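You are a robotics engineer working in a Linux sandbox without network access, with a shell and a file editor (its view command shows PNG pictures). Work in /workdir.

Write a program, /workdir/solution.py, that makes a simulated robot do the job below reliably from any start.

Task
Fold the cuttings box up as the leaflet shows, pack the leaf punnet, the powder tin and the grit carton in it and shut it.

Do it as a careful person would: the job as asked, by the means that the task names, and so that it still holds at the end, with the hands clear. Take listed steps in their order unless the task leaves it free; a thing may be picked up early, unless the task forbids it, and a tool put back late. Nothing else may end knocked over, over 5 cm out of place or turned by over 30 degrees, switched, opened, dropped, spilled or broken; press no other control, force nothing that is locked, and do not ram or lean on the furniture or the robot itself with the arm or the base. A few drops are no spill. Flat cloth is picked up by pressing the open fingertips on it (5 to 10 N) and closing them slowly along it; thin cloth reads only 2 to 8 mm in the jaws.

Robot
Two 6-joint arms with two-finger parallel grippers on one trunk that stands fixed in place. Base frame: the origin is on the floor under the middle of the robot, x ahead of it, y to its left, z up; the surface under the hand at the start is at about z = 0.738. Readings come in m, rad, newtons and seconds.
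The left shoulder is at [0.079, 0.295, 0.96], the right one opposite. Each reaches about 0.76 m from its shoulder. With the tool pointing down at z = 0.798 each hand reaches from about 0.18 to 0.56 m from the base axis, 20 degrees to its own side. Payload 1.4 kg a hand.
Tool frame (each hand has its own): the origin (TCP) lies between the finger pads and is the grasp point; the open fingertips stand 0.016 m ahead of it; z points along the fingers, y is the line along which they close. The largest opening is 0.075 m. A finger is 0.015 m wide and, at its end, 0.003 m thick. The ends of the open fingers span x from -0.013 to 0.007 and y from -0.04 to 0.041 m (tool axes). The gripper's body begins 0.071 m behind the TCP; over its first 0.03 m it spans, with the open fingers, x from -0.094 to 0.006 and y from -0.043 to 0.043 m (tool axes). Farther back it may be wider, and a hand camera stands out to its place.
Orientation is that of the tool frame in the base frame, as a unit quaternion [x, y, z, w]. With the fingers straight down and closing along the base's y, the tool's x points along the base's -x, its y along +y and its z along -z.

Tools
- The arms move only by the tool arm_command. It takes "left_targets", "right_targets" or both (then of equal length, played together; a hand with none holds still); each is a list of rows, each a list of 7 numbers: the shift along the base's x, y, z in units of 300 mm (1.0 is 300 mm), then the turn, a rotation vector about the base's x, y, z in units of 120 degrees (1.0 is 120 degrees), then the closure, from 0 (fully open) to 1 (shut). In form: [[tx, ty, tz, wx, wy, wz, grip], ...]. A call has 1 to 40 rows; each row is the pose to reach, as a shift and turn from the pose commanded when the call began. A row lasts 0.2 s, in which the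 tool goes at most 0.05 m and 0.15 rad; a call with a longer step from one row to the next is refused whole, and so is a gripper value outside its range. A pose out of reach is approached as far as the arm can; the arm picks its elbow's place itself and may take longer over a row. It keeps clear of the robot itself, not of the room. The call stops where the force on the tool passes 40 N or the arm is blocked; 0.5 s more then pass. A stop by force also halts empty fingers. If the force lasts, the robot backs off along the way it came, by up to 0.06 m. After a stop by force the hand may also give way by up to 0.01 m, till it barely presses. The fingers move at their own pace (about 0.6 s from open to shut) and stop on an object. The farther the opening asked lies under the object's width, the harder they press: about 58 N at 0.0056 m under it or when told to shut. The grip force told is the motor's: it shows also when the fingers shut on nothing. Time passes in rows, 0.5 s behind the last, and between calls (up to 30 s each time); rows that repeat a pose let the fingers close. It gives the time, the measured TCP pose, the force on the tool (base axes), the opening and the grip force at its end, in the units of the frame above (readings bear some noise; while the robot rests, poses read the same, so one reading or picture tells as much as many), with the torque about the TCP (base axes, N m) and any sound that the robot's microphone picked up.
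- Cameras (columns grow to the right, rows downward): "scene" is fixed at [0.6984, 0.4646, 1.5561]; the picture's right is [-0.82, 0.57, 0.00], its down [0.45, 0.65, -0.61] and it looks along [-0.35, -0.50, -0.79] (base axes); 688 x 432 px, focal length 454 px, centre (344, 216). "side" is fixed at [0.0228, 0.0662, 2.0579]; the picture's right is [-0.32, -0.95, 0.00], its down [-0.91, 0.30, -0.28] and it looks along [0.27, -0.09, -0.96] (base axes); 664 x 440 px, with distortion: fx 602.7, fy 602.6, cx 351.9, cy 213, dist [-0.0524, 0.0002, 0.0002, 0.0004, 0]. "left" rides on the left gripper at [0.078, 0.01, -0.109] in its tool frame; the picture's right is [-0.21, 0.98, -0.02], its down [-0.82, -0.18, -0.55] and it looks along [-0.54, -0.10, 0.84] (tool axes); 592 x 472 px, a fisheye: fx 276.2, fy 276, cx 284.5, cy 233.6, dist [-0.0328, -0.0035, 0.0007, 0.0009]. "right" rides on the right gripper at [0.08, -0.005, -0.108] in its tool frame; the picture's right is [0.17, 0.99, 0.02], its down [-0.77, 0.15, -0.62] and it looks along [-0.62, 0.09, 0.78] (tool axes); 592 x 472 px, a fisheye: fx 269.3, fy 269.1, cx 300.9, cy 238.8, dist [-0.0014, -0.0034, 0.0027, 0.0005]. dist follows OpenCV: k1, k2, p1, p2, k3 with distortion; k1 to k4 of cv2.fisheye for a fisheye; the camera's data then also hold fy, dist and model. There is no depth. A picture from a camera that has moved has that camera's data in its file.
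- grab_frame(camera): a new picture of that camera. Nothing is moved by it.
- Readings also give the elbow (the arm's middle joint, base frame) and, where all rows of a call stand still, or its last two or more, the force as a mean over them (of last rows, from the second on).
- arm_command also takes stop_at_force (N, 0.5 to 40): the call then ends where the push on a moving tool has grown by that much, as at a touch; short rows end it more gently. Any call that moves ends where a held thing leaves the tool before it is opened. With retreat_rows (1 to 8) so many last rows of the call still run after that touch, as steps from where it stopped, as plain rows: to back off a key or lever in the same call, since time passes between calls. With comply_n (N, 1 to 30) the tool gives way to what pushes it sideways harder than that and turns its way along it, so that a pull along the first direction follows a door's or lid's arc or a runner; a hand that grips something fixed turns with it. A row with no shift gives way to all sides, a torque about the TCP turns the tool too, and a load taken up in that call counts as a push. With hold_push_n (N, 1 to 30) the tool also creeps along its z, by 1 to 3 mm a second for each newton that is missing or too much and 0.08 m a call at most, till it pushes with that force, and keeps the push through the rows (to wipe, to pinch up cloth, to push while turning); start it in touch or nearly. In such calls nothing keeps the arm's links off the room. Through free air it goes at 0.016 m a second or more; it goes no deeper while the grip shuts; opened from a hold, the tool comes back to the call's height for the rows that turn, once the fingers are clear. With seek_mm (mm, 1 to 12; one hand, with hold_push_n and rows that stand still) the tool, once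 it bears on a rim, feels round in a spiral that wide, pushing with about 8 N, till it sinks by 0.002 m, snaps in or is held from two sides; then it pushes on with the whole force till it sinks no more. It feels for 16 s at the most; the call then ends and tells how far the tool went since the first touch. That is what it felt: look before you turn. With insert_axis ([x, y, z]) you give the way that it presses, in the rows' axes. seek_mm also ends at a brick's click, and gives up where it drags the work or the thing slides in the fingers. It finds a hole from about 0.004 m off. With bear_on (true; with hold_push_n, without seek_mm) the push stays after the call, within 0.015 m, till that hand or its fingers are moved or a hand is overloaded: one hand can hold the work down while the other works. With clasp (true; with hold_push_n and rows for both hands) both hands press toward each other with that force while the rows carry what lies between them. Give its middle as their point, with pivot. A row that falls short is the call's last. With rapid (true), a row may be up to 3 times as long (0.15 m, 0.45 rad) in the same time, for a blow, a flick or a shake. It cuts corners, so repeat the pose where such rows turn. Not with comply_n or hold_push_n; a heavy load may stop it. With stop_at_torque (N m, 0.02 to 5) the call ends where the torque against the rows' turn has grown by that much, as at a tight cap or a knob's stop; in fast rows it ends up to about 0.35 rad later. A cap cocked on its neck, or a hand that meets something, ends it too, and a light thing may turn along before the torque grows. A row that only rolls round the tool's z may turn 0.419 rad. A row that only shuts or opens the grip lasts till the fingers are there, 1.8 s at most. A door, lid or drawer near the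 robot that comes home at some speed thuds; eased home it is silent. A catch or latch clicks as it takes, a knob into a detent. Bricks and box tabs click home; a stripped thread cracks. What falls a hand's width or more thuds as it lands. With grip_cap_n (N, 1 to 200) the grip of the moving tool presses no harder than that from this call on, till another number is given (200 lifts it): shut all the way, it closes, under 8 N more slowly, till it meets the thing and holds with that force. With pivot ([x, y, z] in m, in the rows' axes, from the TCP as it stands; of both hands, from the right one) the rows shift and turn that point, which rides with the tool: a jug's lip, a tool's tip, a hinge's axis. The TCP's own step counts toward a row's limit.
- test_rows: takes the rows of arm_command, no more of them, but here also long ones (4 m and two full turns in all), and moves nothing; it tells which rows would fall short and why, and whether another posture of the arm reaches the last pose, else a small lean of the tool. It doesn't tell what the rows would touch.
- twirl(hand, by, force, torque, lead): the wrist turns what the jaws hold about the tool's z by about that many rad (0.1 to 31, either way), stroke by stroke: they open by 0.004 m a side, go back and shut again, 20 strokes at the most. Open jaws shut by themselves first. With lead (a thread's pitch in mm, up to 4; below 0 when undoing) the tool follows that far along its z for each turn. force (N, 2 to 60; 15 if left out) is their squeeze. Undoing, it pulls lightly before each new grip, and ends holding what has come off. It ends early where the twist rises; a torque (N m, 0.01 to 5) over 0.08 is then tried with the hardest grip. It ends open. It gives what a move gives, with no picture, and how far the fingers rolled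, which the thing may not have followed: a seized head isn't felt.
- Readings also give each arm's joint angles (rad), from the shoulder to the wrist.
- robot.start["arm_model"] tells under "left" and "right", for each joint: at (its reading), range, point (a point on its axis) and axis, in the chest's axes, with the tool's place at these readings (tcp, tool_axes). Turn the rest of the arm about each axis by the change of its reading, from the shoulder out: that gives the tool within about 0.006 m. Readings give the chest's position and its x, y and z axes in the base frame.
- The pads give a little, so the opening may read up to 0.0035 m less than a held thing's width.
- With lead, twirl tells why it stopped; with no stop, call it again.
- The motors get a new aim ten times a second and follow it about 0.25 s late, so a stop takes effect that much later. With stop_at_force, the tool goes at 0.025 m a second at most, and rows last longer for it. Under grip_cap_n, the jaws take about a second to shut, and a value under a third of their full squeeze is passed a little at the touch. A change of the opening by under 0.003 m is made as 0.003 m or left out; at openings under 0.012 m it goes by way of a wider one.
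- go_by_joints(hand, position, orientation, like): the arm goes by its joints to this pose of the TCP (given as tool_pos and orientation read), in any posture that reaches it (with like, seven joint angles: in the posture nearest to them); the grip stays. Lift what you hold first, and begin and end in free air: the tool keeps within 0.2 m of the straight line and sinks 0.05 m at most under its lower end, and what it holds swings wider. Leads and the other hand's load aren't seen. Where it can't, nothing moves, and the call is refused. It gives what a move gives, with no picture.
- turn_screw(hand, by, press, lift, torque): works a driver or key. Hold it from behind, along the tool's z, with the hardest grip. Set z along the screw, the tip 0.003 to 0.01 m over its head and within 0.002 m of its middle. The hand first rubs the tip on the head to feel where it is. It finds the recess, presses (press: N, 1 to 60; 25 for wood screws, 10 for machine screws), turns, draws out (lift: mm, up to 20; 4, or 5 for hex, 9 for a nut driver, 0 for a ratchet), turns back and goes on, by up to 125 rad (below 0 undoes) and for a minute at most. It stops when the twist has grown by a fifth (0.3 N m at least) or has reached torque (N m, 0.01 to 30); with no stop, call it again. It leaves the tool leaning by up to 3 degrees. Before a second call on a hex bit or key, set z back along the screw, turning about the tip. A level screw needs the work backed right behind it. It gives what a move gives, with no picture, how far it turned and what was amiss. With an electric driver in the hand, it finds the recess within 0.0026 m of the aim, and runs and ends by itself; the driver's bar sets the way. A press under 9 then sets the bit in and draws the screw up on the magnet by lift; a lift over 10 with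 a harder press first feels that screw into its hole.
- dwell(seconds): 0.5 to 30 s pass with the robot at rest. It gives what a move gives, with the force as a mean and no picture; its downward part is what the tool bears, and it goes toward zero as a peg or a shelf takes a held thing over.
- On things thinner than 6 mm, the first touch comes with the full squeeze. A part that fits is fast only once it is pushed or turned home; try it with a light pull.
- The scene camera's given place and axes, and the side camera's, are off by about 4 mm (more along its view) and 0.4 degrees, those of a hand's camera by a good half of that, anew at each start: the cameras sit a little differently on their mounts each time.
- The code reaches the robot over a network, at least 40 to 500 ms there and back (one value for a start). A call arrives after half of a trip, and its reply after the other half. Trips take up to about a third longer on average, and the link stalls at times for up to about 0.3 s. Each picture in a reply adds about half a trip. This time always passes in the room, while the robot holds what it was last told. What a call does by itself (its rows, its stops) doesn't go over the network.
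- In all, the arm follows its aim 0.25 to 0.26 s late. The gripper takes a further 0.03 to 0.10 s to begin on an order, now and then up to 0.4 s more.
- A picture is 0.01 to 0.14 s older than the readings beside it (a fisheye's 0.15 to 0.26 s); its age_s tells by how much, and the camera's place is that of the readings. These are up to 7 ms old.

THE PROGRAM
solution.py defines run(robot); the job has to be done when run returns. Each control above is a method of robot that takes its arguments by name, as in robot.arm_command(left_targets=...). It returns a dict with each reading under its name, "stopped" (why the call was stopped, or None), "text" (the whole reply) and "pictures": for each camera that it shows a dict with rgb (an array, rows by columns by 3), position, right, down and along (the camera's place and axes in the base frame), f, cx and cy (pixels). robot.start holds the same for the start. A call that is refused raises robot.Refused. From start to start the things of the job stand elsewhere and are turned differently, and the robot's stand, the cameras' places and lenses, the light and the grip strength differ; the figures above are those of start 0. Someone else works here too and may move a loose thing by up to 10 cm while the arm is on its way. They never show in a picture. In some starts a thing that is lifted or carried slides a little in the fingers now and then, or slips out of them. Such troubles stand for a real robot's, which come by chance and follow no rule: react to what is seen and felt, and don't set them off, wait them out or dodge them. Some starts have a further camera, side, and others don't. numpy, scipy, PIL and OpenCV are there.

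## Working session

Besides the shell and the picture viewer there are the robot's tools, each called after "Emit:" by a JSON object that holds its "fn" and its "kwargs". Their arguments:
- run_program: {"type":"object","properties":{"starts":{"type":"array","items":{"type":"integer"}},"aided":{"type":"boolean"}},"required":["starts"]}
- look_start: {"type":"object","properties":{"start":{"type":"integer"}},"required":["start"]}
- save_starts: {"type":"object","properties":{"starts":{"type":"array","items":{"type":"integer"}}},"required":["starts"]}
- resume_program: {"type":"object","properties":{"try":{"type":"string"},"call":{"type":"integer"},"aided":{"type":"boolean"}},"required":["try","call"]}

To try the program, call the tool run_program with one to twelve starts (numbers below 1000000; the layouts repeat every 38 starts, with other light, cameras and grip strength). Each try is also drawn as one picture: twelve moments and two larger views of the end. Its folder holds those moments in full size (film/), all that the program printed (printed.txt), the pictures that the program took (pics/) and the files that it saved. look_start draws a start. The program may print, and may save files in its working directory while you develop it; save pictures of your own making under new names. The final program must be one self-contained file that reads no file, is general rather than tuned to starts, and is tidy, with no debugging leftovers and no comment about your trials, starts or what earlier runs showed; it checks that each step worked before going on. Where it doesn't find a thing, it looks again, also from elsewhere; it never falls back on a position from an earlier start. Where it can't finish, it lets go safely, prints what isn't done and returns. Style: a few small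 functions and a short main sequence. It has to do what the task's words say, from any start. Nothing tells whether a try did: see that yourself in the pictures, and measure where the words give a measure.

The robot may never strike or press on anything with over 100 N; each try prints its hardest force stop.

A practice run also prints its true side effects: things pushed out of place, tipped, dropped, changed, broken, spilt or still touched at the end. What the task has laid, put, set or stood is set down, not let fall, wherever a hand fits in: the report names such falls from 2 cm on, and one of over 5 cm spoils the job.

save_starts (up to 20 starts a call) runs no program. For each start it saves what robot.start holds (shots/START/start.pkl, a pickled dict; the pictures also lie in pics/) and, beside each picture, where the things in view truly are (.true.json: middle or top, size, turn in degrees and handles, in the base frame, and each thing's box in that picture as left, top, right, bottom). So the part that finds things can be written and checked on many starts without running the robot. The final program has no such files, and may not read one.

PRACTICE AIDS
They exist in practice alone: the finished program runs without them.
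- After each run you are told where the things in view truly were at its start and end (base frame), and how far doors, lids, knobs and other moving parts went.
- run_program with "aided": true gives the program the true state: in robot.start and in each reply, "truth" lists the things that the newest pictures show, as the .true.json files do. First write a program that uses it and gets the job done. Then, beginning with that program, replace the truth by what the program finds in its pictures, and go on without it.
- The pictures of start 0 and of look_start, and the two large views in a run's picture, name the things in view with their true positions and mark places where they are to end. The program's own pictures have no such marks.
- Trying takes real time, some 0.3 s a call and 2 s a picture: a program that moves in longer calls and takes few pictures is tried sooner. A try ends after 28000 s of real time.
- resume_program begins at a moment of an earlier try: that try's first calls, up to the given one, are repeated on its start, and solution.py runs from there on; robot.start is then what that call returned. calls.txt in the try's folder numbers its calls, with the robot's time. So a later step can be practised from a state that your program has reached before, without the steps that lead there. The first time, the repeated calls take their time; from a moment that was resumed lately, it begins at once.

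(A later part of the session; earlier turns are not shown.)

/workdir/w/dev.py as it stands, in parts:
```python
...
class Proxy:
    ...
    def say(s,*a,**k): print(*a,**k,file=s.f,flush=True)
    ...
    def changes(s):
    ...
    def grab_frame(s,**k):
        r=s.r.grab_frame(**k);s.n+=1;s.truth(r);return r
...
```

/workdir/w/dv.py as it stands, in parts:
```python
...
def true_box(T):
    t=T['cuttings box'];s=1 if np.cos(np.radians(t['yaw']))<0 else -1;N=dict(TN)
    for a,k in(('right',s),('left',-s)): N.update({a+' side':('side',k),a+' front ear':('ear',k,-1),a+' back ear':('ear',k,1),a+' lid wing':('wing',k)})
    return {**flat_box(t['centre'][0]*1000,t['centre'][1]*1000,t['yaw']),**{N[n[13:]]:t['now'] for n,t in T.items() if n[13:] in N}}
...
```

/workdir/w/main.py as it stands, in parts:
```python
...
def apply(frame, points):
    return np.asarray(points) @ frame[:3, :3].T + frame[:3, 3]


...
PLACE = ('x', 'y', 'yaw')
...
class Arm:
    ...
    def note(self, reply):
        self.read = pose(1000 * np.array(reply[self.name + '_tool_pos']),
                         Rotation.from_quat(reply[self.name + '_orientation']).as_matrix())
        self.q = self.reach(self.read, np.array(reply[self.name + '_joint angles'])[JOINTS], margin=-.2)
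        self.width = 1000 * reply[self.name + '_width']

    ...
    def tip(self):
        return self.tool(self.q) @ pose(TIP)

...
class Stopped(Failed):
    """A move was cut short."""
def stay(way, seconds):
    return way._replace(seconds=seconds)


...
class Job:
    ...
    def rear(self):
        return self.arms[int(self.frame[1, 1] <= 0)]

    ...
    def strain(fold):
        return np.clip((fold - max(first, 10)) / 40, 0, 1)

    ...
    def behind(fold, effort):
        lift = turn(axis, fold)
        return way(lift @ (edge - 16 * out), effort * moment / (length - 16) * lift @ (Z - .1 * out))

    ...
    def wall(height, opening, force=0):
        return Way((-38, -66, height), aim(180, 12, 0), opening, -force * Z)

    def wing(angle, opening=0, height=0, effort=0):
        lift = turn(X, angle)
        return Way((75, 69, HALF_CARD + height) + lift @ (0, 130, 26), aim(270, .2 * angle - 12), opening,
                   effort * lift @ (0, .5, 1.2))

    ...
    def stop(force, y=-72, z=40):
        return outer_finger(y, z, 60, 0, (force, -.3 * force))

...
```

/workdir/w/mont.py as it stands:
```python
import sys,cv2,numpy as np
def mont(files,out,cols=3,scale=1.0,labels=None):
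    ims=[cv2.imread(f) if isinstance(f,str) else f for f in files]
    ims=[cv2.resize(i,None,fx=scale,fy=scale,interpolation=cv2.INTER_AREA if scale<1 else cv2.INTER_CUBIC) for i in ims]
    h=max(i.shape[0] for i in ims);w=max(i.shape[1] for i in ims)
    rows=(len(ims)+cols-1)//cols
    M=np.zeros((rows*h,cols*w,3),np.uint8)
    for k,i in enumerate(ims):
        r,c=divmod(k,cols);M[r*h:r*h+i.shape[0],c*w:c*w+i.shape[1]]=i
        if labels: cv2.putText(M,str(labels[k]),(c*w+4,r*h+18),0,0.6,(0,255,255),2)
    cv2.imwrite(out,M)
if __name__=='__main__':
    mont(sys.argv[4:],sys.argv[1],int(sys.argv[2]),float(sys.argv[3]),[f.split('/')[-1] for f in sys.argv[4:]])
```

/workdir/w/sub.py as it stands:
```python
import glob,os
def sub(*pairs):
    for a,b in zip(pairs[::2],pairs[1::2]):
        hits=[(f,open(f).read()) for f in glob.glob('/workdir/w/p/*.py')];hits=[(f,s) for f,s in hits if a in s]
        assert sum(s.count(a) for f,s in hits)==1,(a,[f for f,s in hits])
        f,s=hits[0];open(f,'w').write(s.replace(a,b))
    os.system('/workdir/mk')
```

```bash
cd /workdir && cat >> w/dev.py <<'E'
def peek(job):
    P=job.robot
    for c in ('scene','left','right'): P.grab_frame(camera=c)
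    P.told={};P.say('PEEK',P.changes())
    job.box.update({k:true_box(P.T)[k] for k in PLACE})
    for a in job.arms: a.note(P.start);P.say('PEEK',a.name,apply(inv(job.frame),a.tip()[:3,3]).round(),a.width)
E
./sol "9,9,'079_start404/st/239',dev.peek"
```

```text
(no output)
```

Emit:
{"fn": "resume_program", "kwargs": {"try": "078_start404", "call": 308, "aided": true}}

```text
start 404: the program ran to its end; ended at 938 s after 3 calls; force stops 0; side effects: flat box lid is still touched; flat box flap is still touched; flat box is still touched; picture: runs/081_start404/film.png
truly, at the start (base frame, m): cuttings box middle [0.343, 0.126, 0.75], turned -159.0 degrees; leaf punnet middle [0.354, -0.332, 0.758], turned 149.0 degrees; cuttings box inside top [0.343, 0.124, 0.752], turned -159.0 degrees; powder tin middle [0.538, 0.185, 0.76], turned 165.0 degrees; grit carton middle [0.333, 0.38, 0.759], turned -117.0 degrees; cuttings box right back ear middle [0.276, 0.0, 0.75], turned to 0.0 degrees (shut 90.0, open 0.0); cuttings box right lid wing middle [0.319, -0.084, 0.75], turned to 0.0 degrees (shut 90.0, open 0.0); cuttings box right side middle [0.243, 0.088, 0.75], turned to -0.0 degrees (shut 90.0, open 0.0); cuttings box back wall middle [0.376, 0.037, 0.75], turned to -0.0 degrees (shut 90.0, open 0.0); cuttings box lid middle [0.408, -0.047, 0.75], turned to -0.0 degrees (shut 90.0, open 0.0); cuttings box inner wall middle [0.289, 0.268, 0.75], turned to -0.0 degrees (shut 90.0, open 0.0); cuttings box wall top middle [0.299, 0.241, 0.75], turned to -0.0 degrees (shut 90.0, open 0.0); cuttings box front wall middle [0.309, 0.214, 0.75], turned to -0.0 degrees (shut 90.0, open 0.0); cuttings box left front ear middle [0.409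, 0.252, 0.75], turned to -0.0 degrees (shut 90.0, open 0.0); cuttings box lid flap middle [0.438, -0.126, 0.75], turned to 0.0 degrees (shut 90.0, open 0.0); cuttings box right front ear middle [0.209, 0.177, 0.75], turned to -0.0 degrees (shut 90.0, open 0.0)
truly, at the end (base frame, m): cuttings box middle [0.352, 0.106, 0.796], turned 179.0 degrees; leaf punnet middle [0.385, 0.073, 0.782], turned -86.0 degrees; cuttings box inside top [0.352, 0.104, 0.796], turned 179.0 degrees; powder tin middle [0.32, 0.095, 0.803], turned 89.0 degrees; grit carton middle [0.323, 0.064, 0.774], turned 177.0 degrees; cuttings box lid flap middle [0.347, -0.101, 0.836], turned to 74.3 degrees (shut 90.0, open 0.0); cuttings box inner wall middle [0.352, 0.135, 0.857], turned to 92.1 degrees (shut 90.0, open 0.0); cuttings box front wall middle [0.352, 0.141, 0.861], turned to 89.4 degrees (shut 90.0, open 0.0); cuttings box lid middle [0.348, -0.052, 0.783], turned to 30.9 degrees (shut 90.0, open 0.0); cuttings box left side middle [0.433, 0.087, 0.815], turned to 89.4 degrees (shut 90.0, open 0.0); cuttings box wall top middle [0.352, 0.121, 0.878], turned to 87.1 degrees (shut 90.0, open 0.0); cuttings box right front ear middle [0.3, 0.139, 0.859], turned to 89.6 degrees (shut 90.0, open 0.0); cuttings box left back ear middle [0.403, 0.037, 0.77], turned to 85.7 degrees (shut 90.0, open 0.0); cuttings box right side middle [0.269, 0.091, 0.815], turned to 89.2 degrees (shut 90.0, open 0.0); cuttings box back wall middle [0.35, 0.029, 0.75], turned to 41.6 degrees (shut 90.0, open 0.0); cuttings box left lid wing middle [0.423, -0.046, 0.801], turned to 96.0 degrees (shut 90.0, open 0.0)
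truly, parts that move: cuttings box right back ear turns from 90 (shut) to 0 (open) degrees: 0 at the start, 0 to 87.1 on the way, 85.5 at the end; cuttings box right lid wing turns from 90 (shut) to 0 (open) degrees: 0 at the start, 0 to 94.3 on the way, 90.2 at the end; cuttings box right side turns from 90 (shut) to 0 (open) degrees: -0 at the start, -0 to 89.9 on the way, 89.2 at the end; cuttings box back wall turns from 90 (shut) to 0 (open) degrees: -0 at the start, -0 to 52.3 on the way, 41.6 at the end; cuttings box lid turns from 90 (shut) to 0 (open) degrees: -0 at the start, -2.8 to 30.9 on the way, 30.9 at the end; cuttings box inner wall turns from 90 (shut) to 0 (open) degrees: -0 at the start, -0 to 92.4 on the way, 92.1 at the end; cuttings box wall top turns from 90 (shut) to 0 (open) degrees: -0 at the start, -0 to 88.4 on the way, 87.1 at the end; cuttings box front wall turns from 90 (shut) to 0 (open) degrees: -0 at the start, -0 to 90.5 on the way, 89.4 at the end
The box is folded, packed and shut.
```

```bash
cd /workdir; d=$(ls runs | tail -1); echo $d; cat runs/$d/log.txt; ls runs/$d/pics; python w/mont.py /tmp/m.png 2 1 runs/$d/pics/*.png
```

```text
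081_start404
PEEK x=352 y=106 yaw=179 front=89 top=87 inner=92 back=42 lid=31 flap=74 side+=89 ear+-=90 ear++=86 wing+=94 side-=89 ear--=90 ear-+=86 wing-=96 tilt=42
PEEK left [-9. -5. 37.] 0.0
PEEK right [-11. 224.  38.] 56.2
END The box is folded, packed and shut.
364_scene.json
364_scene.png
365_left.json
365_left.png
366_right.json
366_right.png
```

Emit:
{"fn": "resume_program", "kwargs": {"try": "078_start404", "call": 307, "aided": true}}

```text
start 404: the program ran to its end; ended at 934 s after 3 calls; force stops 0; side effects: none; picture: runs/082_start404/film.png
truly, at the start (base frame, m): cuttings box middle [0.343, 0.126, 0.75], turned -159.0 degrees; leaf punnet middle [0.354, -0.332, 0.758], turned 149.0 degrees; cuttings box inside top [0.343, 0.124, 0.752], turned -159.0 degrees; powder tin middle [0.538, 0.185, 0.76], turned 165.0 degrees; grit carton middle [0.333, 0.38, 0.759], turned -117.0 degrees; cuttings box right back ear middle [0.276, 0.0, 0.75], turned to 0.0 degrees (shut 90.0, open 0.0); cuttings box right lid wing middle [0.319, -0.084, 0.75], turned to 0.0 degrees (shut 90.0, open 0.0); cuttings box right side middle [0.243, 0.088, 0.75], turned to -0.0 degrees (shut 90.0, open 0.0); cuttings box back wall middle [0.376, 0.037, 0.75], turned to -0.0 degrees (shut 90.0, open 0.0); cuttings box lid middle [0.408, -0.047, 0.75], turned to -0.0 degrees (shut 90.0, open 0.0); cuttings box inner wall middle [0.289, 0.268, 0.75], turned to -0.0 degrees (shut 90.0, open 0.0); cuttings box wall top middle [0.299, 0.241, 0.75], turned to -0.0 degrees (shut 90.0, open 0.0); cuttings box front wall middle [0.309, 0.214, 0.75], turned to -0.0 degrees (shut 90.0, open 0.0); cuttings box left front ear middle [0.409, 0.252,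 0.75], turned to -0.0 degrees (shut 90.0, open 0.0); cuttings box lid flap middle [0.438, -0.126, 0.75], turned to 0.0 degrees (shut 90.0, open 0.0); cuttings box right front ear middle [0.209, 0.177, 0.75], turned to -0.0 degrees (shut 90.0, open 0.0)
truly, at the end (base frame, m): cuttings box middle [0.362, 0.034, 0.75], turned 180.0 degrees; leaf punnet middle [0.398, 0.032, 0.761], turned -91.0 degrees; cuttings box inside top [0.362, 0.032, 0.752], turned 180.0 degrees; powder tin middle [0.329, 0.057, 0.763], turned 88.0 degrees; grit carton middle [0.332, 0.008, 0.762], turned 180.0 degrees; cuttings box wall top middle [0.362, 0.1, 0.801], turned to 87.2 degrees (shut 90.0, open 0.0); cuttings box front wall middle [0.362, 0.103, 0.776], turned to 89.4 degrees (shut 90.0, open 0.0); cuttings box inner wall middle [0.362, 0.096, 0.776], turned to 92.0 degrees (shut 90.0, open 0.0); cuttings box lid flap middle [0.36, -0.203, 0.829], turned to 74.3 degrees (shut 90.0, open 0.0); cuttings box right side middle [0.28, 0.035, 0.776], turned to 89.7 degrees (shut 90.0, open 0.0); cuttings box left side middle [0.443, 0.033, 0.776], turned to 89.8 degrees (shut 90.0, open 0.0); cuttings box lid middle [0.36, -0.144, 0.788], turned to -0.8 degrees (shut 90.0, open 0.0); cuttings box right lid wing middle [0.283, -0.14, 0.807], turned to 90.2 degrees (shut 90.0, open 0.0); cuttings box left lid wing middle [0.435, -0.141, 0.807], turned to 96.1 degrees (shut 90.0, open 0.0); cuttings box right back ear middle [0.308, -0.034, 0.776], turned to 84.1 degrees (shut 90.0, open 0.0); cuttings box left back ear middle [0.414, -0.035, 0.776], turned to 84.2 degrees (shut 90.0, open 0.0)
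truly, parts that move: cuttings box right back ear turns from 90 (shut) to 0 (open) degrees: 0 at the start, 0 to 87.1 on the way, 84.1 at the end; cuttings box right lid wing turns from 90 (shut) to 0 (open) degrees: 0 at the start, 0 to 94.3 on the way, 90.2 at the end; cuttings box right side turns from 90 (shut) to 0 (open) degrees: -0 at the start, -0 to 89.9 on the way, 89.7 at the end; cuttings box back wall turns from 90 (shut) to 0 (open) degrees: -0 at the start, -0 to 52.3 on the way, 19.6 at the end; cuttings box lid turns from 90 (shut) to 0 (open) degrees: -0 at the start, -2.8 to -0 on the way, -0.8 at the end; cuttings box inner wall turns from 90 (shut) to 0 (open) degrees: -0 at the start, -0 to 92.4 on the way, 92 at the end; cuttings box wall top turns from 90 (shut) to 0 (open) degrees: -0 at the start, -0 to 88.4 on the way, 87.2 at the end; cuttings box front wall turns from 90 (shut) to 0 (open) degrees: -0 at the start, -0 to 90.5 on the way, 89.4 at the end
The box is folded, packed and shut.
```

```bash
cd /workdir; d=$(ls runs | tail -1); echo $d; cat runs/$d/log.txt; python w/mont.py /tmp/m.png 2 1 runs/$d/pics/*.png runs/081_start404/pics/364_scene.png
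```

```text
082_start404
PEEK x=363 y=34 yaw=180 front=89 top=87 inner=92 flap=74 side+=90 ear+-=90 ear++=84 wing+=90 side-=90 ear--=90 ear-+=84 wing-=96
PEEK left [  1. -88.  40.] 0.0
PEEK right [  6. 299.  54.] 56.2
END The box is folded, packed and shut.
```

View /tmp/m.png

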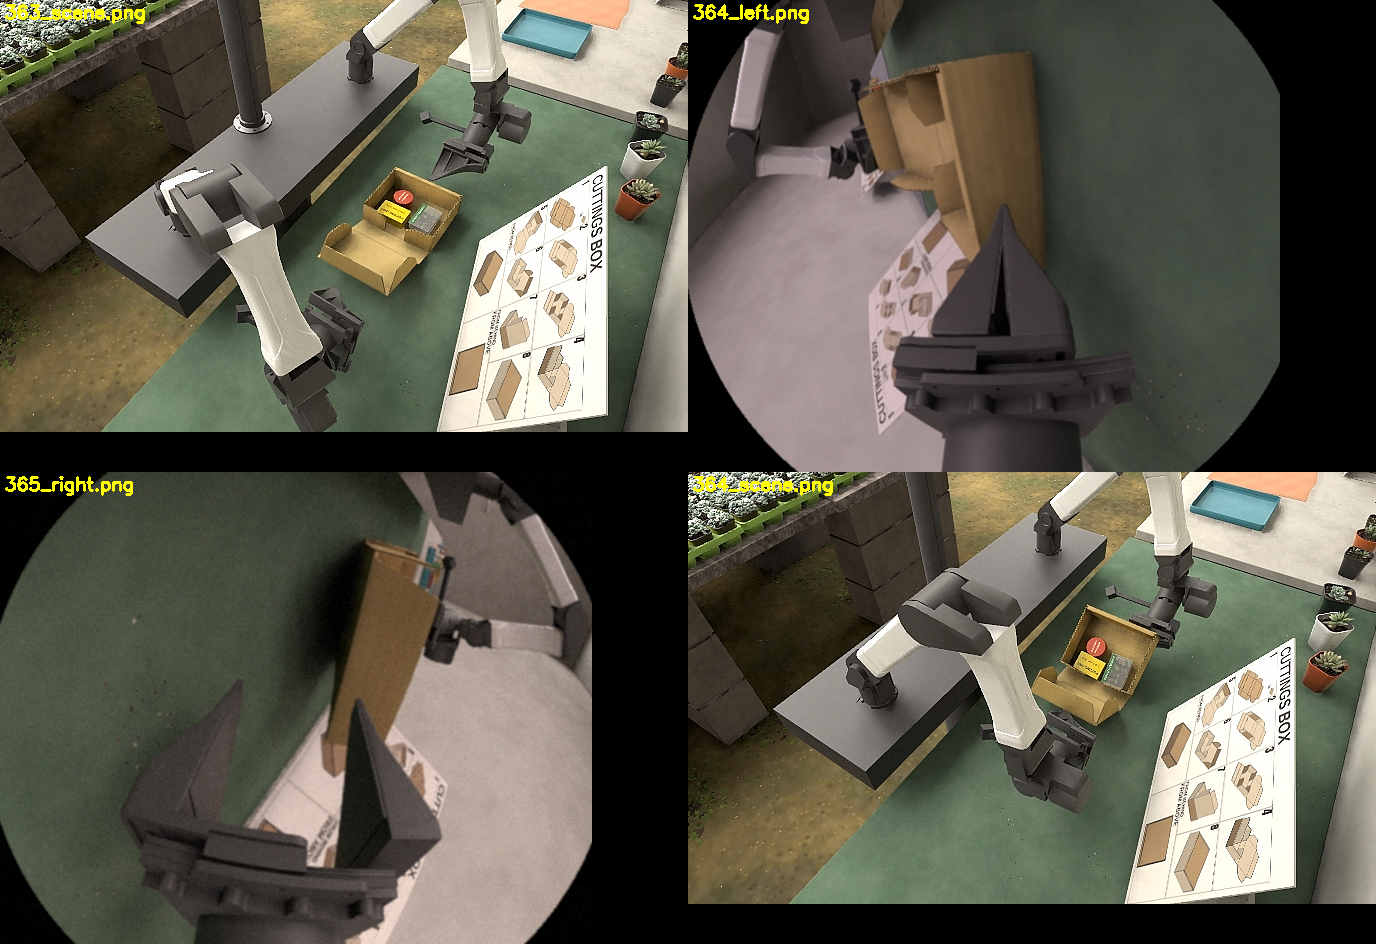

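```bash
cd /workdir/w && python - <<'E'
from sub import sub
sub('''    job.go(job.rear, Way((0, 290, 80), aim(180, -65), 56, at=28 * Y), grip_cap_n=200)
    job.go(job.fore, stop(0, -95, 65), stop(0, -85), grip_cap_n=200)
''','''    job.go(job.fore, stop(0, -95, 65), stop(0, -85), grip_cap_n=200)
    job.go(job.rear, *(Way((0, y, z), aim(180, -65), 0) for y, z in ((302, 55), (265, 35), (218, 35))), grip_cap_n=200)
''','''    job.go(job.rear, wing(50, effort=.7), wing(37), stay(wing(37, 20), 1), wing(37, 20, 40), speed=60)
''','''    held = job.rear.width > 1
    job.go(job.rear, wing(50, effort=.7), wing(37), stay(wing(37, 20), 1), wing(37, 20, 40), speed=60)
''','''    job.go(job.fore, wall(32, 0), wall(32, 24), wall(70, 24))
''','''    job.go(job.fore, wall(32, 0), wall(32, 24), wall(70, 24))
    if not held:
        raise Stopped('the wing slipped')
''','''    job.go(arm, *(behind(fold, 1.1 * strain(fold)) for fold in range(100, angle - 10, 20)), stay(behind(angle, last), 1),
           stay(behind(angle, last), seconds), speed=40)''','''    job.go(arm, *(behind(fold, 1.1 * strain(fold)) for fold in range(100, angle - 10, 20)),
           stay(behind(angle, last), 1), stay(behind(angle, last), seconds), speed=40)''')
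E
cd ..; ./sol "6,6,'079_start404/st/239',dev.adopt(dev.WINGS)"
```

```text
(no output)
```

Emit:
{"fn": "resume_program", "kwargs": {"try": "078_start404", "call": 294, "aided": true}}

```text
start 404: the program ran to its end; ended at 1016 s after 46 calls; force stops 0; side effects: none; picture: runs/083_start404/film.png
truly, at the start (base frame, m): cuttings box middle [0.343, 0.126, 0.75], turned -159.0 degrees; leaf punnet middle [0.354, -0.332, 0.758], turned 149.0 degrees; cuttings box inside top [0.343, 0.124, 0.752], turned -159.0 degrees; powder tin middle [0.538, 0.185, 0.76], turned 165.0 degrees; grit carton middle [0.333, 0.38, 0.759], turned -117.0 degrees; cuttings box right back ear middle [0.276, 0.0, 0.75], turned to 0.0 degrees (shut 90.0, open 0.0); cuttings box right lid wing middle [0.319, -0.084, 0.75], turned to 0.0 degrees (shut 90.0, open 0.0); cuttings box right side middle [0.243, 0.088, 0.75], turned to -0.0 degrees (shut 90.0, open 0.0); cuttings box back wall middle [0.376, 0.037, 0.75], turned to -0.0 degrees (shut 90.0, open 0.0); cuttings box lid middle [0.408, -0.047, 0.75], turned to -0.0 degrees (shut 90.0, open 0.0); cuttings box inner wall middle [0.289, 0.268, 0.75], turned to -0.0 degrees (shut 90.0, open 0.0); cuttings box wall top middle [0.299, 0.241, 0.75], turned to -0.0 degrees (shut 90.0, open 0.0); cuttings box front wall middle [0.309, 0.214, 0.75], turned to -0.0 degrees (shut 90.0, open 0.0); cuttings box left front ear middle [0.409, 0.252, 0.75], turned to -0.0 degrees (shut 90.0, open 0.0); cuttings box lid flap middle [0.438, -0.126, 0.75], turned to 0.0 degrees (shut 90.0, open 0.0); cuttings box right front ear middle [0.209, 0.177, 0.75], turned to -0.0 degrees (shut 90.0, open 0.0)
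truly, at the end (base frame, m): cuttings box middle [0.361, 0.043, 0.75], turned 180.0 degrees; leaf punnet middle [0.397, 0.04, 0.761], turned -91.0 degrees; cuttings box inside top [0.361, 0.041, 0.752], turned 180.0 degrees; powder tin middle [0.329, 0.065, 0.763], turned 88.0 degrees; grit carton middle [0.332, 0.015, 0.762], turned 180.0 degrees; cuttings box wall top middle [0.362, 0.109, 0.801], turned to 87.3 degrees (shut 90.0, open 0.0); cuttings box front wall middle [0.362, 0.113, 0.776], turned to 89.4 degrees (shut 90.0, open 0.0); cuttings box inner wall middle [0.362, 0.105, 0.776], turned to 91.9 degrees (shut 90.0, open 0.0); cuttings box right front ear middle [0.309, 0.109, 0.776], turned to 89.6 degrees (shut 90.0, open 0.0); cuttings box lid flap middle [0.362, 0.101, 0.775], turned to 85.3 degrees (shut 90.0, open 0.0); cuttings box lid middle [0.361, 0.036, 0.799], turned to 94.5 degrees (shut 90.0, open 0.0); cuttings box right side middle [0.28, 0.043, 0.776], turned to 89.7 degrees (shut 90.0, open 0.0); cuttings box left side middle [0.443, 0.043, 0.776], turned to 89.7 degrees (shut 90.0, open 0.0); cuttings box right lid wing middle [0.284, 0.039, 0.779], turned to 90.1 degrees (shut 90.0, open 0.0); cuttings box left lid wing middle [0.437, 0.038, 0.78], turned to 95.3 degrees (shut 90.0, open 0.0); cuttings box back wall middle [0.361, -0.027, 0.776], turned to 87.7 degrees (shut 90.0, open 0.0)
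truly, parts that move: cuttings box right back ear turns from 90 (shut) to 0 (open) degrees: 0 at the start, 0 to 90.1 on the way, 89.5 at the end; cuttings box right lid wing turns from 90 (shut) to 0 (open) degrees: 0 at the start, 0 to 94.3 on the way, 90.1 at the end; cuttings box right side turns from 90 (shut) to 0 (open) degrees: -0 at the start, -0 to 89.9 on the way, 89.7 at the end; cuttings box back wall turns from 90 (shut) to 0 (open) degrees: -0 at the start, -0 to 90.5 on the way, 87.7 at the end; cuttings box lid turns from 90 (shut) to 0 (open) degrees: -0 at the start, -3 to 94.6 on the way, 94.5 at the end; cuttings box inner wall turns from 90 (shut) to 0 (open) degrees: -0 at the start, -0 to 92.3 on the way, 91.9 at the end; cuttings box wall top turns from 90 (shut) to 0 (open) degrees: -0 at the start, -0 to 88.6 on the way, 87.3 at the end; cuttings box front wall turns from 90 (shut) to 0 (open) degrees: -0 at the start, -0 to 90.5 on the way, 89.4 at the end
The box is folded, packed and shut.
```

```bash
cd /workdir; d=$(ls runs | tail -1); echo $d; W=200 ./lq $d 252 264; ./sol "3,4,'079_start248/st/163',dev.adopt(dev.FRONT)"
```

```text
083_start404
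252 start_back_wall K[75 103 130] off[7 16 -2] w2 | x=360 y=35 yaw=178 front=90 back=52 lid=-3 tilt=4
253 start_back_wall K[75 103 130] off[7 16 -3] w2.3
254 start_back_wall K[75 157 141] w20 | x=362 y=34 yaw=179 front=90 back=19 lid=-1 tilt=0
255 start_back_wall K[90 300 160] w20.5
256 start_back_wall F[-38 -66 70] off[0 2 0] w23.9
257 raise_back_wall F[0 -85 40] w0.0
258 raise_back_wall K[0 218 35] w0.0
259 raise_back_wall F[0 -72 40] off[2 1 1] w0 K[0 156 35] w55 | y=38 back=38 lid=4
260 raise_back_wall F[0 -72 40] off[3 1 0] w0 K[0 104 56] off[2 0 -2] w55 | back=74
261 raise_back_wall F[0 -72 40] off[2 2 0] w0 K[0 66 67] off[-1 2 -3] w55 | back=90 lid=22
262 raise_back_wall F[0 -72 40] off[2 0 -1] w0 K[0 53 56] off[-1 0 -2] w55 | y=39 lid=53
263 tuck_lid K[0 52 57] off[-1 2 -4] w55 | lid=57
264 tuck_lid F[0 -18 144] w39 |
```

Emit:
{"fn": "resume_program", "kwargs": {"try": "078_start248", "call": 217, "aided": true}}

```text
start 248: the program ran to its end; ended at 718 s after 59 calls; force stops 0; side effects: none; picture: runs/084_start248/film.png
truly, at the start (base frame, m): cuttings box middle [0.437, -0.011, 0.75], turned -21.0 degrees; leaf punnet middle [0.422, -0.291, 0.76], turned -7.0 degrees; cuttings box inside top [0.438, -0.01, 0.751], turned -21.0 degrees; powder tin middle [0.39, 0.407, 0.759], turned -155.0 degrees; grit carton middle [0.601, 0.292, 0.758], turned -93.0 degrees; cuttings box left front ear middle [0.303, -0.062, 0.75], turned to -0.0 degrees (shut 90.0, open 0.0); cuttings box wall top middle [0.393, -0.127, 0.75], turned to -0.0 degrees (shut 90.0, open 0.0); cuttings box front wall middle [0.403, -0.1, 0.75], turned to -0.0 degrees (shut 90.0, open 0.0); cuttings box inner wall middle [0.383, -0.154, 0.75],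 turned to -0.0 degrees (shut 90.0, open 0.0); cuttings box left lid wing middle [0.414, 0.198, 0.75], turned to 0.0 degrees (shut 90.0, open 0.0); cuttings box left side middle [0.337, 0.027, 0.75], turned to -0.0 degrees (shut 90.0, open 0.0); cuttings box left back ear middle [0.371, 0.115, 0.75], turned to 0.0 degrees (shut 90.0, open 0.0); cuttings box right front ear middle [0.503, -0.138, 0.75], turned to -0.0 degrees (shut 90.0, open 0.0); cuttings box lid middle [0.503, 0.161, 0.75], turned to 0.0 degrees (shut 90.0, open 0.0); cuttings box back wall middle [0.471, 0.077, 0.75], turned to -0.0 degrees (shut 90.0, open 0.0); cuttings box lid flap middle [0.533, 0.24, 0.75], turned to 0.0 degrees (shut 90.0, open 0.0)
truly, at the end (base frame, m): cuttings box middle [0.404, -0.042, 0.75], turned 0.0 degrees; leaf punnet middle [0.38, -0.361, 0.76], turned -19.0 degrees; cuttings box inside top [0.404, -0.041, 0.752], turned 0.0 degrees; powder tin middle [0.39, 0.407, 0.759], turned -155.0 degrees; grit carton middle [0.484, 0.38, 0.758], turned -81.0 degrees; cuttings box lid flap middle [0.405, 0.21, 0.771], turned to 79.1 degrees (shut 90.0, open 0.0); cuttings box wall top middle [0.404, -0.108, 0.801], turned to 87.2 degrees (shut 90.0, open 0.0); cuttings box front wall middle [0.404, -0.112, 0.776], turned to 89.4 degrees (shut 90.0, open 0.0); cuttings box inner wall middle [0.404, -0.104, 0.776], turned to 92.0 degrees (shut 90.0, open 0.0); cuttings box left lid wing middle [0.329, 0.145, 0.769], turned to 94.1 degrees (shut 90.0, open 0.0); cuttings box right lid wing middle [0.48, 0.145, 0.769], turned to 95.9 degrees (shut 90.0, open 0.0); cuttings box lid middle [0.405, 0.142, 0.75], turned to 0.0 degrees (shut 90.0, open 0.0); cuttings box left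 front ear middle [0.352, -0.108, 0.776], turned to 89.6 degrees (shut 90.0, open 0.0); cuttings box right front ear middle [0.456, -0.108, 0.776], turned to 89.6 degrees (shut 90.0, open 0.0); cuttings box left side middle [0.323, -0.042, 0.776], turned to 89.8 degrees (shut 90.0, open 0.0); cuttings box right side middle [0.486, -0.042, 0.776], turned to 89.8 degrees (shut 90.0, open 0.0)
truly, parts that move: cuttings box left front ear turns from 90 (shut) to 0 (open) degrees: -0 at the start, -61.2 to 142.8 on the way, 89.6 at the end; cuttings box wall top turns from 90 (shut) to 0 (open) degrees: -0 at the start, -0 to 98.2 on the way, 87.2 at the end; cuttings box front wall turns from 90 (shut) to 0 (open) degrees: -0 at the start, -0.1 to 90.5 on the way, 89.4 at the end; cuttings box inner wall turns from 90 (shut) to 0 (open) degrees: -0 at the start, -0 to 119 on the way, 92 at the end; cuttings box left lid wing turns from 90 (shut) to 0 (open) degrees: 0 at the start, 0 to 172 on the way, 94.1 at the end; cuttings box left side turns from 90 (shut) to 0 (open) degrees: -0 at the start, -0 to 155.6 on the way, 89.8 at the end; cuttings box left back ear turns from 90 (shut) to 0 (open) degrees: 0 at the start, -61.2 to 143.1 on the way, 83.8 at the end; cuttings box right front ear turns from 90 (shut) to 0 (open) degrees: -0 at the start, -71 to 143.2 on the way, 89.6 at the end
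The box is folded, packed and shut.
```

```bash
cd /workdir; d=$(ls runs | tail -1); echo $d; ./lq $d 0 400 | grep -v " nip "
```

```text
084_start248
164 settle left [ 0 -0  0. ] | None
165 settle right [-0  0 -0.3] | None
LOOK 171 err: top=87(76) inner=93(103) side-=94(90)
STEP 171 front wall up and locked
172 press_top K[0 310 130] w0.0
173 press_top K[0 310 130] w0.0
174 hold_down F[0 -64 67] off[2 -1 0] w0.0
175 hold_down F[0 -64 55] off[2 2 -5] w0 | top=88 inner=92 !! heard: click, click
176 press_top F[0 -64 110] w0 | top=87
LOOK 182 err: side-=94(90)
STEP 182 wings and flap up
198 act K[0 300 100] w54.8
199 hold_down F[0 130 15] off[2 0 -3] w0.0
200 hold_down F[0 130 3] off[4 -5 -8] w0.0
201 swing K[-106 203 17] w49.1
202 swing K[-58 203 39] off[-4 0 3] w49 | wing-=77
203 swing K[-27 203 14] off[8 3 -2] w49 | wing-=172
204 swing K[-67 203 65] off[0 2 1] w49 | wing-=96
205 swing K[-67 203 80] w49.1
206 swing K[106 203 17] off[3 0 -3] w49.1
207 swing K[59 203 40] off[8 1 -1] w49 | wing+=66
208 swing K[28 203 15] off[-6 3 -2] w49 | wing+=172
209 swing K[68 203 66] off[2 1 -1] w49 | wing+=94
210 swing K[68 203 80] off[-2 0 1] w49.1
211 act K[0 310 100] off[-2 1 -1] w49.1
212 swing K[0 276 17] w49.1
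213 swing K[0 235 38] off[1 3 2] w49 | flap=70
214 swing K[0 210 30] off[0 -10 -1] w49 | flap=144
215 swing K[0 253 61] w49 | flap=79
216 swing K[0 253 80] off[-3 -1 2] w49.1
LOOK 222 err: y=-45(-43) flap=72(79) wing+=99(94) side-=94(90) wing-=99(96)
END The box is folded, packed and shut.
```

```bash
cd /workdir/w && python -c "
from sub import sub
sub('angle=127, seconds=2, moment=130, last=1.1','angle=125, seconds=2, moment=130, last=.85')"; cd ..; ./sol "4,4,'079_start209/st/274'"
```

```text
(no output)
```

Emit:
{"fn": "resume_program", "kwargs": {"try": "079_start209", "call": 274, "aided": true}}

```text
start 209: the program ran to its end; ended at 754 s after 14 calls; force stops 0; side effects: none; picture: runs/085_start209/film.png
truly, at the start (base frame, m): cuttings box middle [0.524, -0.127, 0.743], turned 13.0 degrees; leaf punnet middle [0.335, 0.209, 0.753], turned 118.0 degrees; cuttings box inside top [0.523, -0.125, 0.745], turned 13.0 degrees; powder tin middle [0.44, -0.354, 0.753], turned -37.0 degrees; grit carton middle [0.527, 0.324, 0.752], turned 102.0 degrees; cuttings box left side middle [0.42, -0.152, 0.743], turned to -0.0 degrees (shut 90.0, open 0.0); cuttings box left lid wing middle [0.387, 0.033, 0.743], turned to 0.0 degrees (shut 90.0, open 0.0); cuttings box left back ear middle [0.398, -0.06, 0.743], turned to 0.0 degrees (shut 90.0, open 0.0); cuttings box lid flap middle [0.461, 0.135, 0.743], turned to 0.0 degrees (shut 90.0, open 0.0); cuttings box left front ear middle [0.442, -0.244, 0.743], turned to -0.0 degrees (shut 90.0, open 0.0); cuttings box lid middle [0.481, 0.052, 0.743], turned to 0.0 degrees (shut 90.0, open 0.0); cuttings box back wall middle [0.502, -0.035, 0.743], turned to -0.0 degrees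 (shut 90.0, open 0.0); cuttings box front wall middle [0.546, -0.219, 0.743], turned to -0.0 degrees (shut 90.0, open 0.0); cuttings box wall top middle [0.553, -0.247, 0.743], turned to -0.0 degrees (shut 90.0, open 0.0); cuttings box right lid wing middle [0.574, 0.077, 0.743], turned to 0.0 degrees (shut 90.0, open 0.0); cuttings box inner wall middle [0.559, -0.275, 0.743], turned to -0.0 degrees (shut 90.0, open 0.0)
truly, at the end (base frame, m): cuttings box middle [0.378, -0.04, 0.744], turned 0.0 degrees; leaf punnet middle [0.31, 0.44, 0.753], turned 166.0 degrees; cuttings box inside top [0.378, -0.039, 0.745], turned 0.0 degrees; powder tin middle [0.37, -0.372, 0.753], turned -42.0 degrees; grit carton middle [0.378, 0.361, 0.752], turned 109.0 degrees; cuttings box lid flap middle [0.378, 0.214, 0.764], turned to 73.4 degrees (shut 90.0, open 0.0); cuttings box wall top middle [0.378, -0.106, 0.795], turned to 88.7 degrees (shut 90.0, open 0.0); cuttings box front wall middle [0.378, -0.11, 0.769], turned to 89.4 degrees (shut 90.0, open 0.0); cuttings box right lid wing middle [0.452, 0.147, 0.762], turned to 97.3 degrees (shut 90.0, open 0.0); cuttings box left lid wing middle [0.302, 0.147, 0.763], turned to 93.3 degrees (shut 90.0, open 0.0); cuttings box lid middle [0.378, 0.144, 0.744], turned to 0.0 degrees (shut 90.0, open 0.0); cuttings box inner wall middle [0.378, -0.103, 0.769], turned to 90.5 degrees (shut 90.0, open 0.0); cuttings box right front ear middle [0.43, -0.106, 0.769], turned to 89.6 degrees (shut 90.0, open 0.0); cuttings box left front ear middle [0.326, -0.106, 0.769], turned to 89.6 degrees (shut 90.0, open 0.0); cuttings box right side middle [0.46, -0.04, 0.769], turned to 89.9 degrees (shut 90.0, open 0.0); cuttings box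 left side middle [0.296, -0.04, 0.769], turned to 89.9 degrees (shut 90.0, open 0.0)
truly, parts that move: cuttings box left side turns from 90 (shut) to 0 (open) degrees: -0 at the start, -0 to 153.5 on the way, 89.9 at the end; cuttings box left lid wing turns from 90 (shut) to 0 (open) degrees: 0 at the start, 0 to 172 on the way, 93.3 at the end; cuttings box left back ear turns from 90 (shut) to 0 (open) degrees: 0 at the start, -54.2 to 143 on the way, 83.8 at the end; cuttings box lid flap turns from 90 (shut) to 0 (open) degrees: 0 at the start, 0 to 134 on the way, 73.4 at the end; cuttings box left front ear turns from 90 (shut) to 0 (open) degrees: -0 at the start, -54.2 to 143.1 on the way, 89.6 at the end; cuttings box lid turns from 90 (shut) to 0 (open) degrees: 0 at the start, 0 to 1.5 on the way, 0 at the end; cuttings box back wall turns from 90 (shut) to 0 (open) degrees: -0 at the start, -2.1 to -0 on the way, -0 at the end; cuttings box front wall turns from 90 (shut) to 0 (open) degrees: -0 at the start, -0.1 to 90.5 on the way, 89.4 at the end
The box is folded, packed and shut.
```

```bash
cd /workdir; d=$(ls runs | tail -1); echo $d; ./lq $d 0 400 | grep -v " nip "; ./sol ""
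```

```text
085_start209
STEP 274 wings and flap up
275 act K[0 300 100] w0 | x=379 y=-41 front=89 top=89 inner=90 flap=73 wing+=93 wing-=83
276 hold_down F[0 130 15] off[1 2 -3] w0.0
277 hold_down F[0 130 3] off[2 -5 -6] w0.0
278 swing K[-71 203 49] off[3 1 0] w48.0
279 swing K[-58 203 39] off[2 0 0] w48 | wing-=91
280 swing K[-27 203 14] off[16 5 0] w47 | wing-=172
281 swing K[-67 203 65] off[-1 -1 3] w48 | wing-=97
282 swing K[-67 203 80] w48.0
LOOK 288 err: top=87(89) inner=93(90) side-=94(90)
END The box is folded, packed and shut.
```

```bash
cd /workdir/w && python -c "
from sub import sub
sub('(Z - .1 * out)','(Z - .25 * out)')"; cd ..; ./sol "4,4,'079_start209/st/252'"
```

```text
(no output)
```

```bash
cd /workdir; ./sol "4,4,'079_start209/st/274'"
```

```text
(no output)
```

Emit:
{"fn": "resume_program", "kwargs": {"try": "079_start209", "call": 274, "aided": true}}

```text
start 209: the program ran to its end; ended at 754 s after 14 calls; force stops 0; side effects: none; picture: runs/086_start209/film.png
truly, at the start (base frame, m): cuttings box middle [0.524, -0.127, 0.743], turned 13.0 degrees; leaf punnet middle [0.335, 0.209, 0.753], turned 118.0 degrees; cuttings box inside top [0.523, -0.125, 0.745], turned 13.0 degrees; powder tin middle [0.44, -0.354, 0.753], turned -37.0 degrees; grit carton middle [0.527, 0.324, 0.752], turned 102.0 degrees; cuttings box left side middle [0.42, -0.152, 0.743], turned to -0.0 degrees (shut 90.0, open 0.0); cuttings box left lid wing middle [0.387, 0.033, 0.743], turned to 0.0 degrees (shut 90.0, open 0.0); cuttings box left back ear middle [0.398, -0.06, 0.743], turned to 0.0 degrees (shut 90.0, open 0.0); cuttings box lid flap middle [0.461, 0.135, 0.743], turned to 0.0 degrees (shut 90.0, open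 0.0); cuttings box left front ear middle [0.442, -0.244, 0.743], turned to -0.0 degrees (shut 90.0, open 0.0); cuttings box lid middle [0.481, 0.052, 0.743], turned to 0.0 degrees (shut 90.0, open 0.0); cuttings box back wall middle [0.502, -0.035, 0.743], turned to -0.0 degrees (shut 90.0, open 0.0); cuttings box front wall middle [0.546, -0.219, 0.743], turned to -0.0 degrees (shut 90.0, open 0.0); cuttings box wall top middle [0.553, -0.247, 0.743], turned to -0.0 degrees (shut 90.0, open 0.0); cuttings box right lid wing middle [0.574, 0.077, 0.743], turned to 0.0 degrees (shut 90.0, open 0.0); cuttings box inner wall middle [0.559, -0.275, 0.743], turned to -0.0 degrees (shut 90.0, open 0.0)
truly, at the end (base frame, m): cuttings box middle [0.378, -0.04, 0.744], turned 0.0 degrees; leaf punnet middle [0.31, 0.44, 0.753], turned 166.0 degrees; cuttings box inside top [0.378, -0.039, 0.745], turned 0.0 degrees; powder tin middle [0.37, -0.372, 0.753], turned -42.0 degrees; grit carton middle [0.378, 0.361, 0.752], turned 109.0 degrees; cuttings box lid flap middle [0.378, 0.214, 0.764], turned to 73.4 degrees (shut 90.0, open 0.0); cuttings box wall top middle [0.378, -0.106, 0.795], turned to 88.7 degrees (shut 90.0, open 0.0); cuttings box front wall middle [0.378, -0.11, 0.769], turned to 89.4 degrees (shut 90.0, open 0.0); cuttings box left lid wing middle [0.302, 0.147, 0.763], turned to 93.3 degrees (shut 90.0, open 0.0); cuttings box right lid wing middle [0.452, 0.147, 0.762], turned to 97.3 degrees (shut 90.0, open 0.0); cuttings box lid middle [0.378, 0.144, 0.743], turned to 0.0 degrees (shut 90.0, open 0.0); cuttings box inner wall middle [0.378, -0.103, 0.769], turned to 90.5 degrees (shut 90.0, open 0.0); cuttings box right side middle [0.46, -0.04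, 0.769], turned to 89.9 degrees (shut 90.0, open 0.0); cuttings box left side middle [0.297, -0.041, 0.769], turned to 89.9 degrees (shut 90.0, open 0.0); cuttings box back wall middle [0.378, 0.054, 0.744], turned to -0.0 degrees (shut 90.0, open 0.0); cuttings box left back ear middle [0.325, 0.028, 0.769], turned to 83.8 degrees (shut 90.0, open 0.0)
truly, parts that move: cuttings box left side turns from 90 (shut) to 0 (open) degrees: -0 at the start, -0 to 89.9 on the way, 89.9 at the end; cuttings box left lid wing turns from 90 (shut) to 0 (open) degrees: 0 at the start, 0 to 93.3 on the way, 93.3 at the end; cuttings box left back ear turns from 90 (shut) to 0 (open) degrees: 0 at the start, 0 to 83.8 on the way, 83.8 at the end; cuttings box lid flap turns from 90 (shut) to 0 (open) degrees: 0 at the start, 0 to 73.4 on the way, 73.4 at the end; cuttings box left front ear turns from 90 (shut) to 0 (open) degrees: -0 at the start, -0 to -0 on the way, -0 at the end; cuttings box lid turns from 90 (shut) to 0 (open) degrees: 0 at the start, 0 to 0.1 on the way, 0 at the end; cuttings box back wall turns from 90 (shut) to 0 (open) degrees: -0 at the start, -0.1 to -0 on the way, -0 at the end; cuttings box front wall turns from 90 (shut) to 0 (open) degrees: -0 at the start, -0 to 89.4 on the way, 89.4 at the end
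The box is folded, packed and shut.
```

```bash
cd /workdir; d=$(ls runs | tail -1); echo $d; ./lq $d 278 400 | grep -v " nip "; ./sol ""
```

```text
086_start209
278 swing K[-71 203 49] off[4 0 0] w48.0
279 swing K[-58 203 39] off[2 0 0] w48 | wing-=91
280 swing K[-27 203 14] off[11 5 -1] w47 | wing-=172
281 swing K[-67 203 65] off[-2 -1 4] w48 | wing-=97
282 swing K[-67 203 80] w48.0
LOOK 288 err: top=87(89) inner=93(90) flap=71(73) side-=94(90)
END The box is folded, packed and shut.
```

```bash
cd /workdir/w && python -c "
from sub import sub
sub('(Z - .25 * out)','(Z - .3 * out)')"; cd ..; ./sol ""
```

```text
(no output)
```

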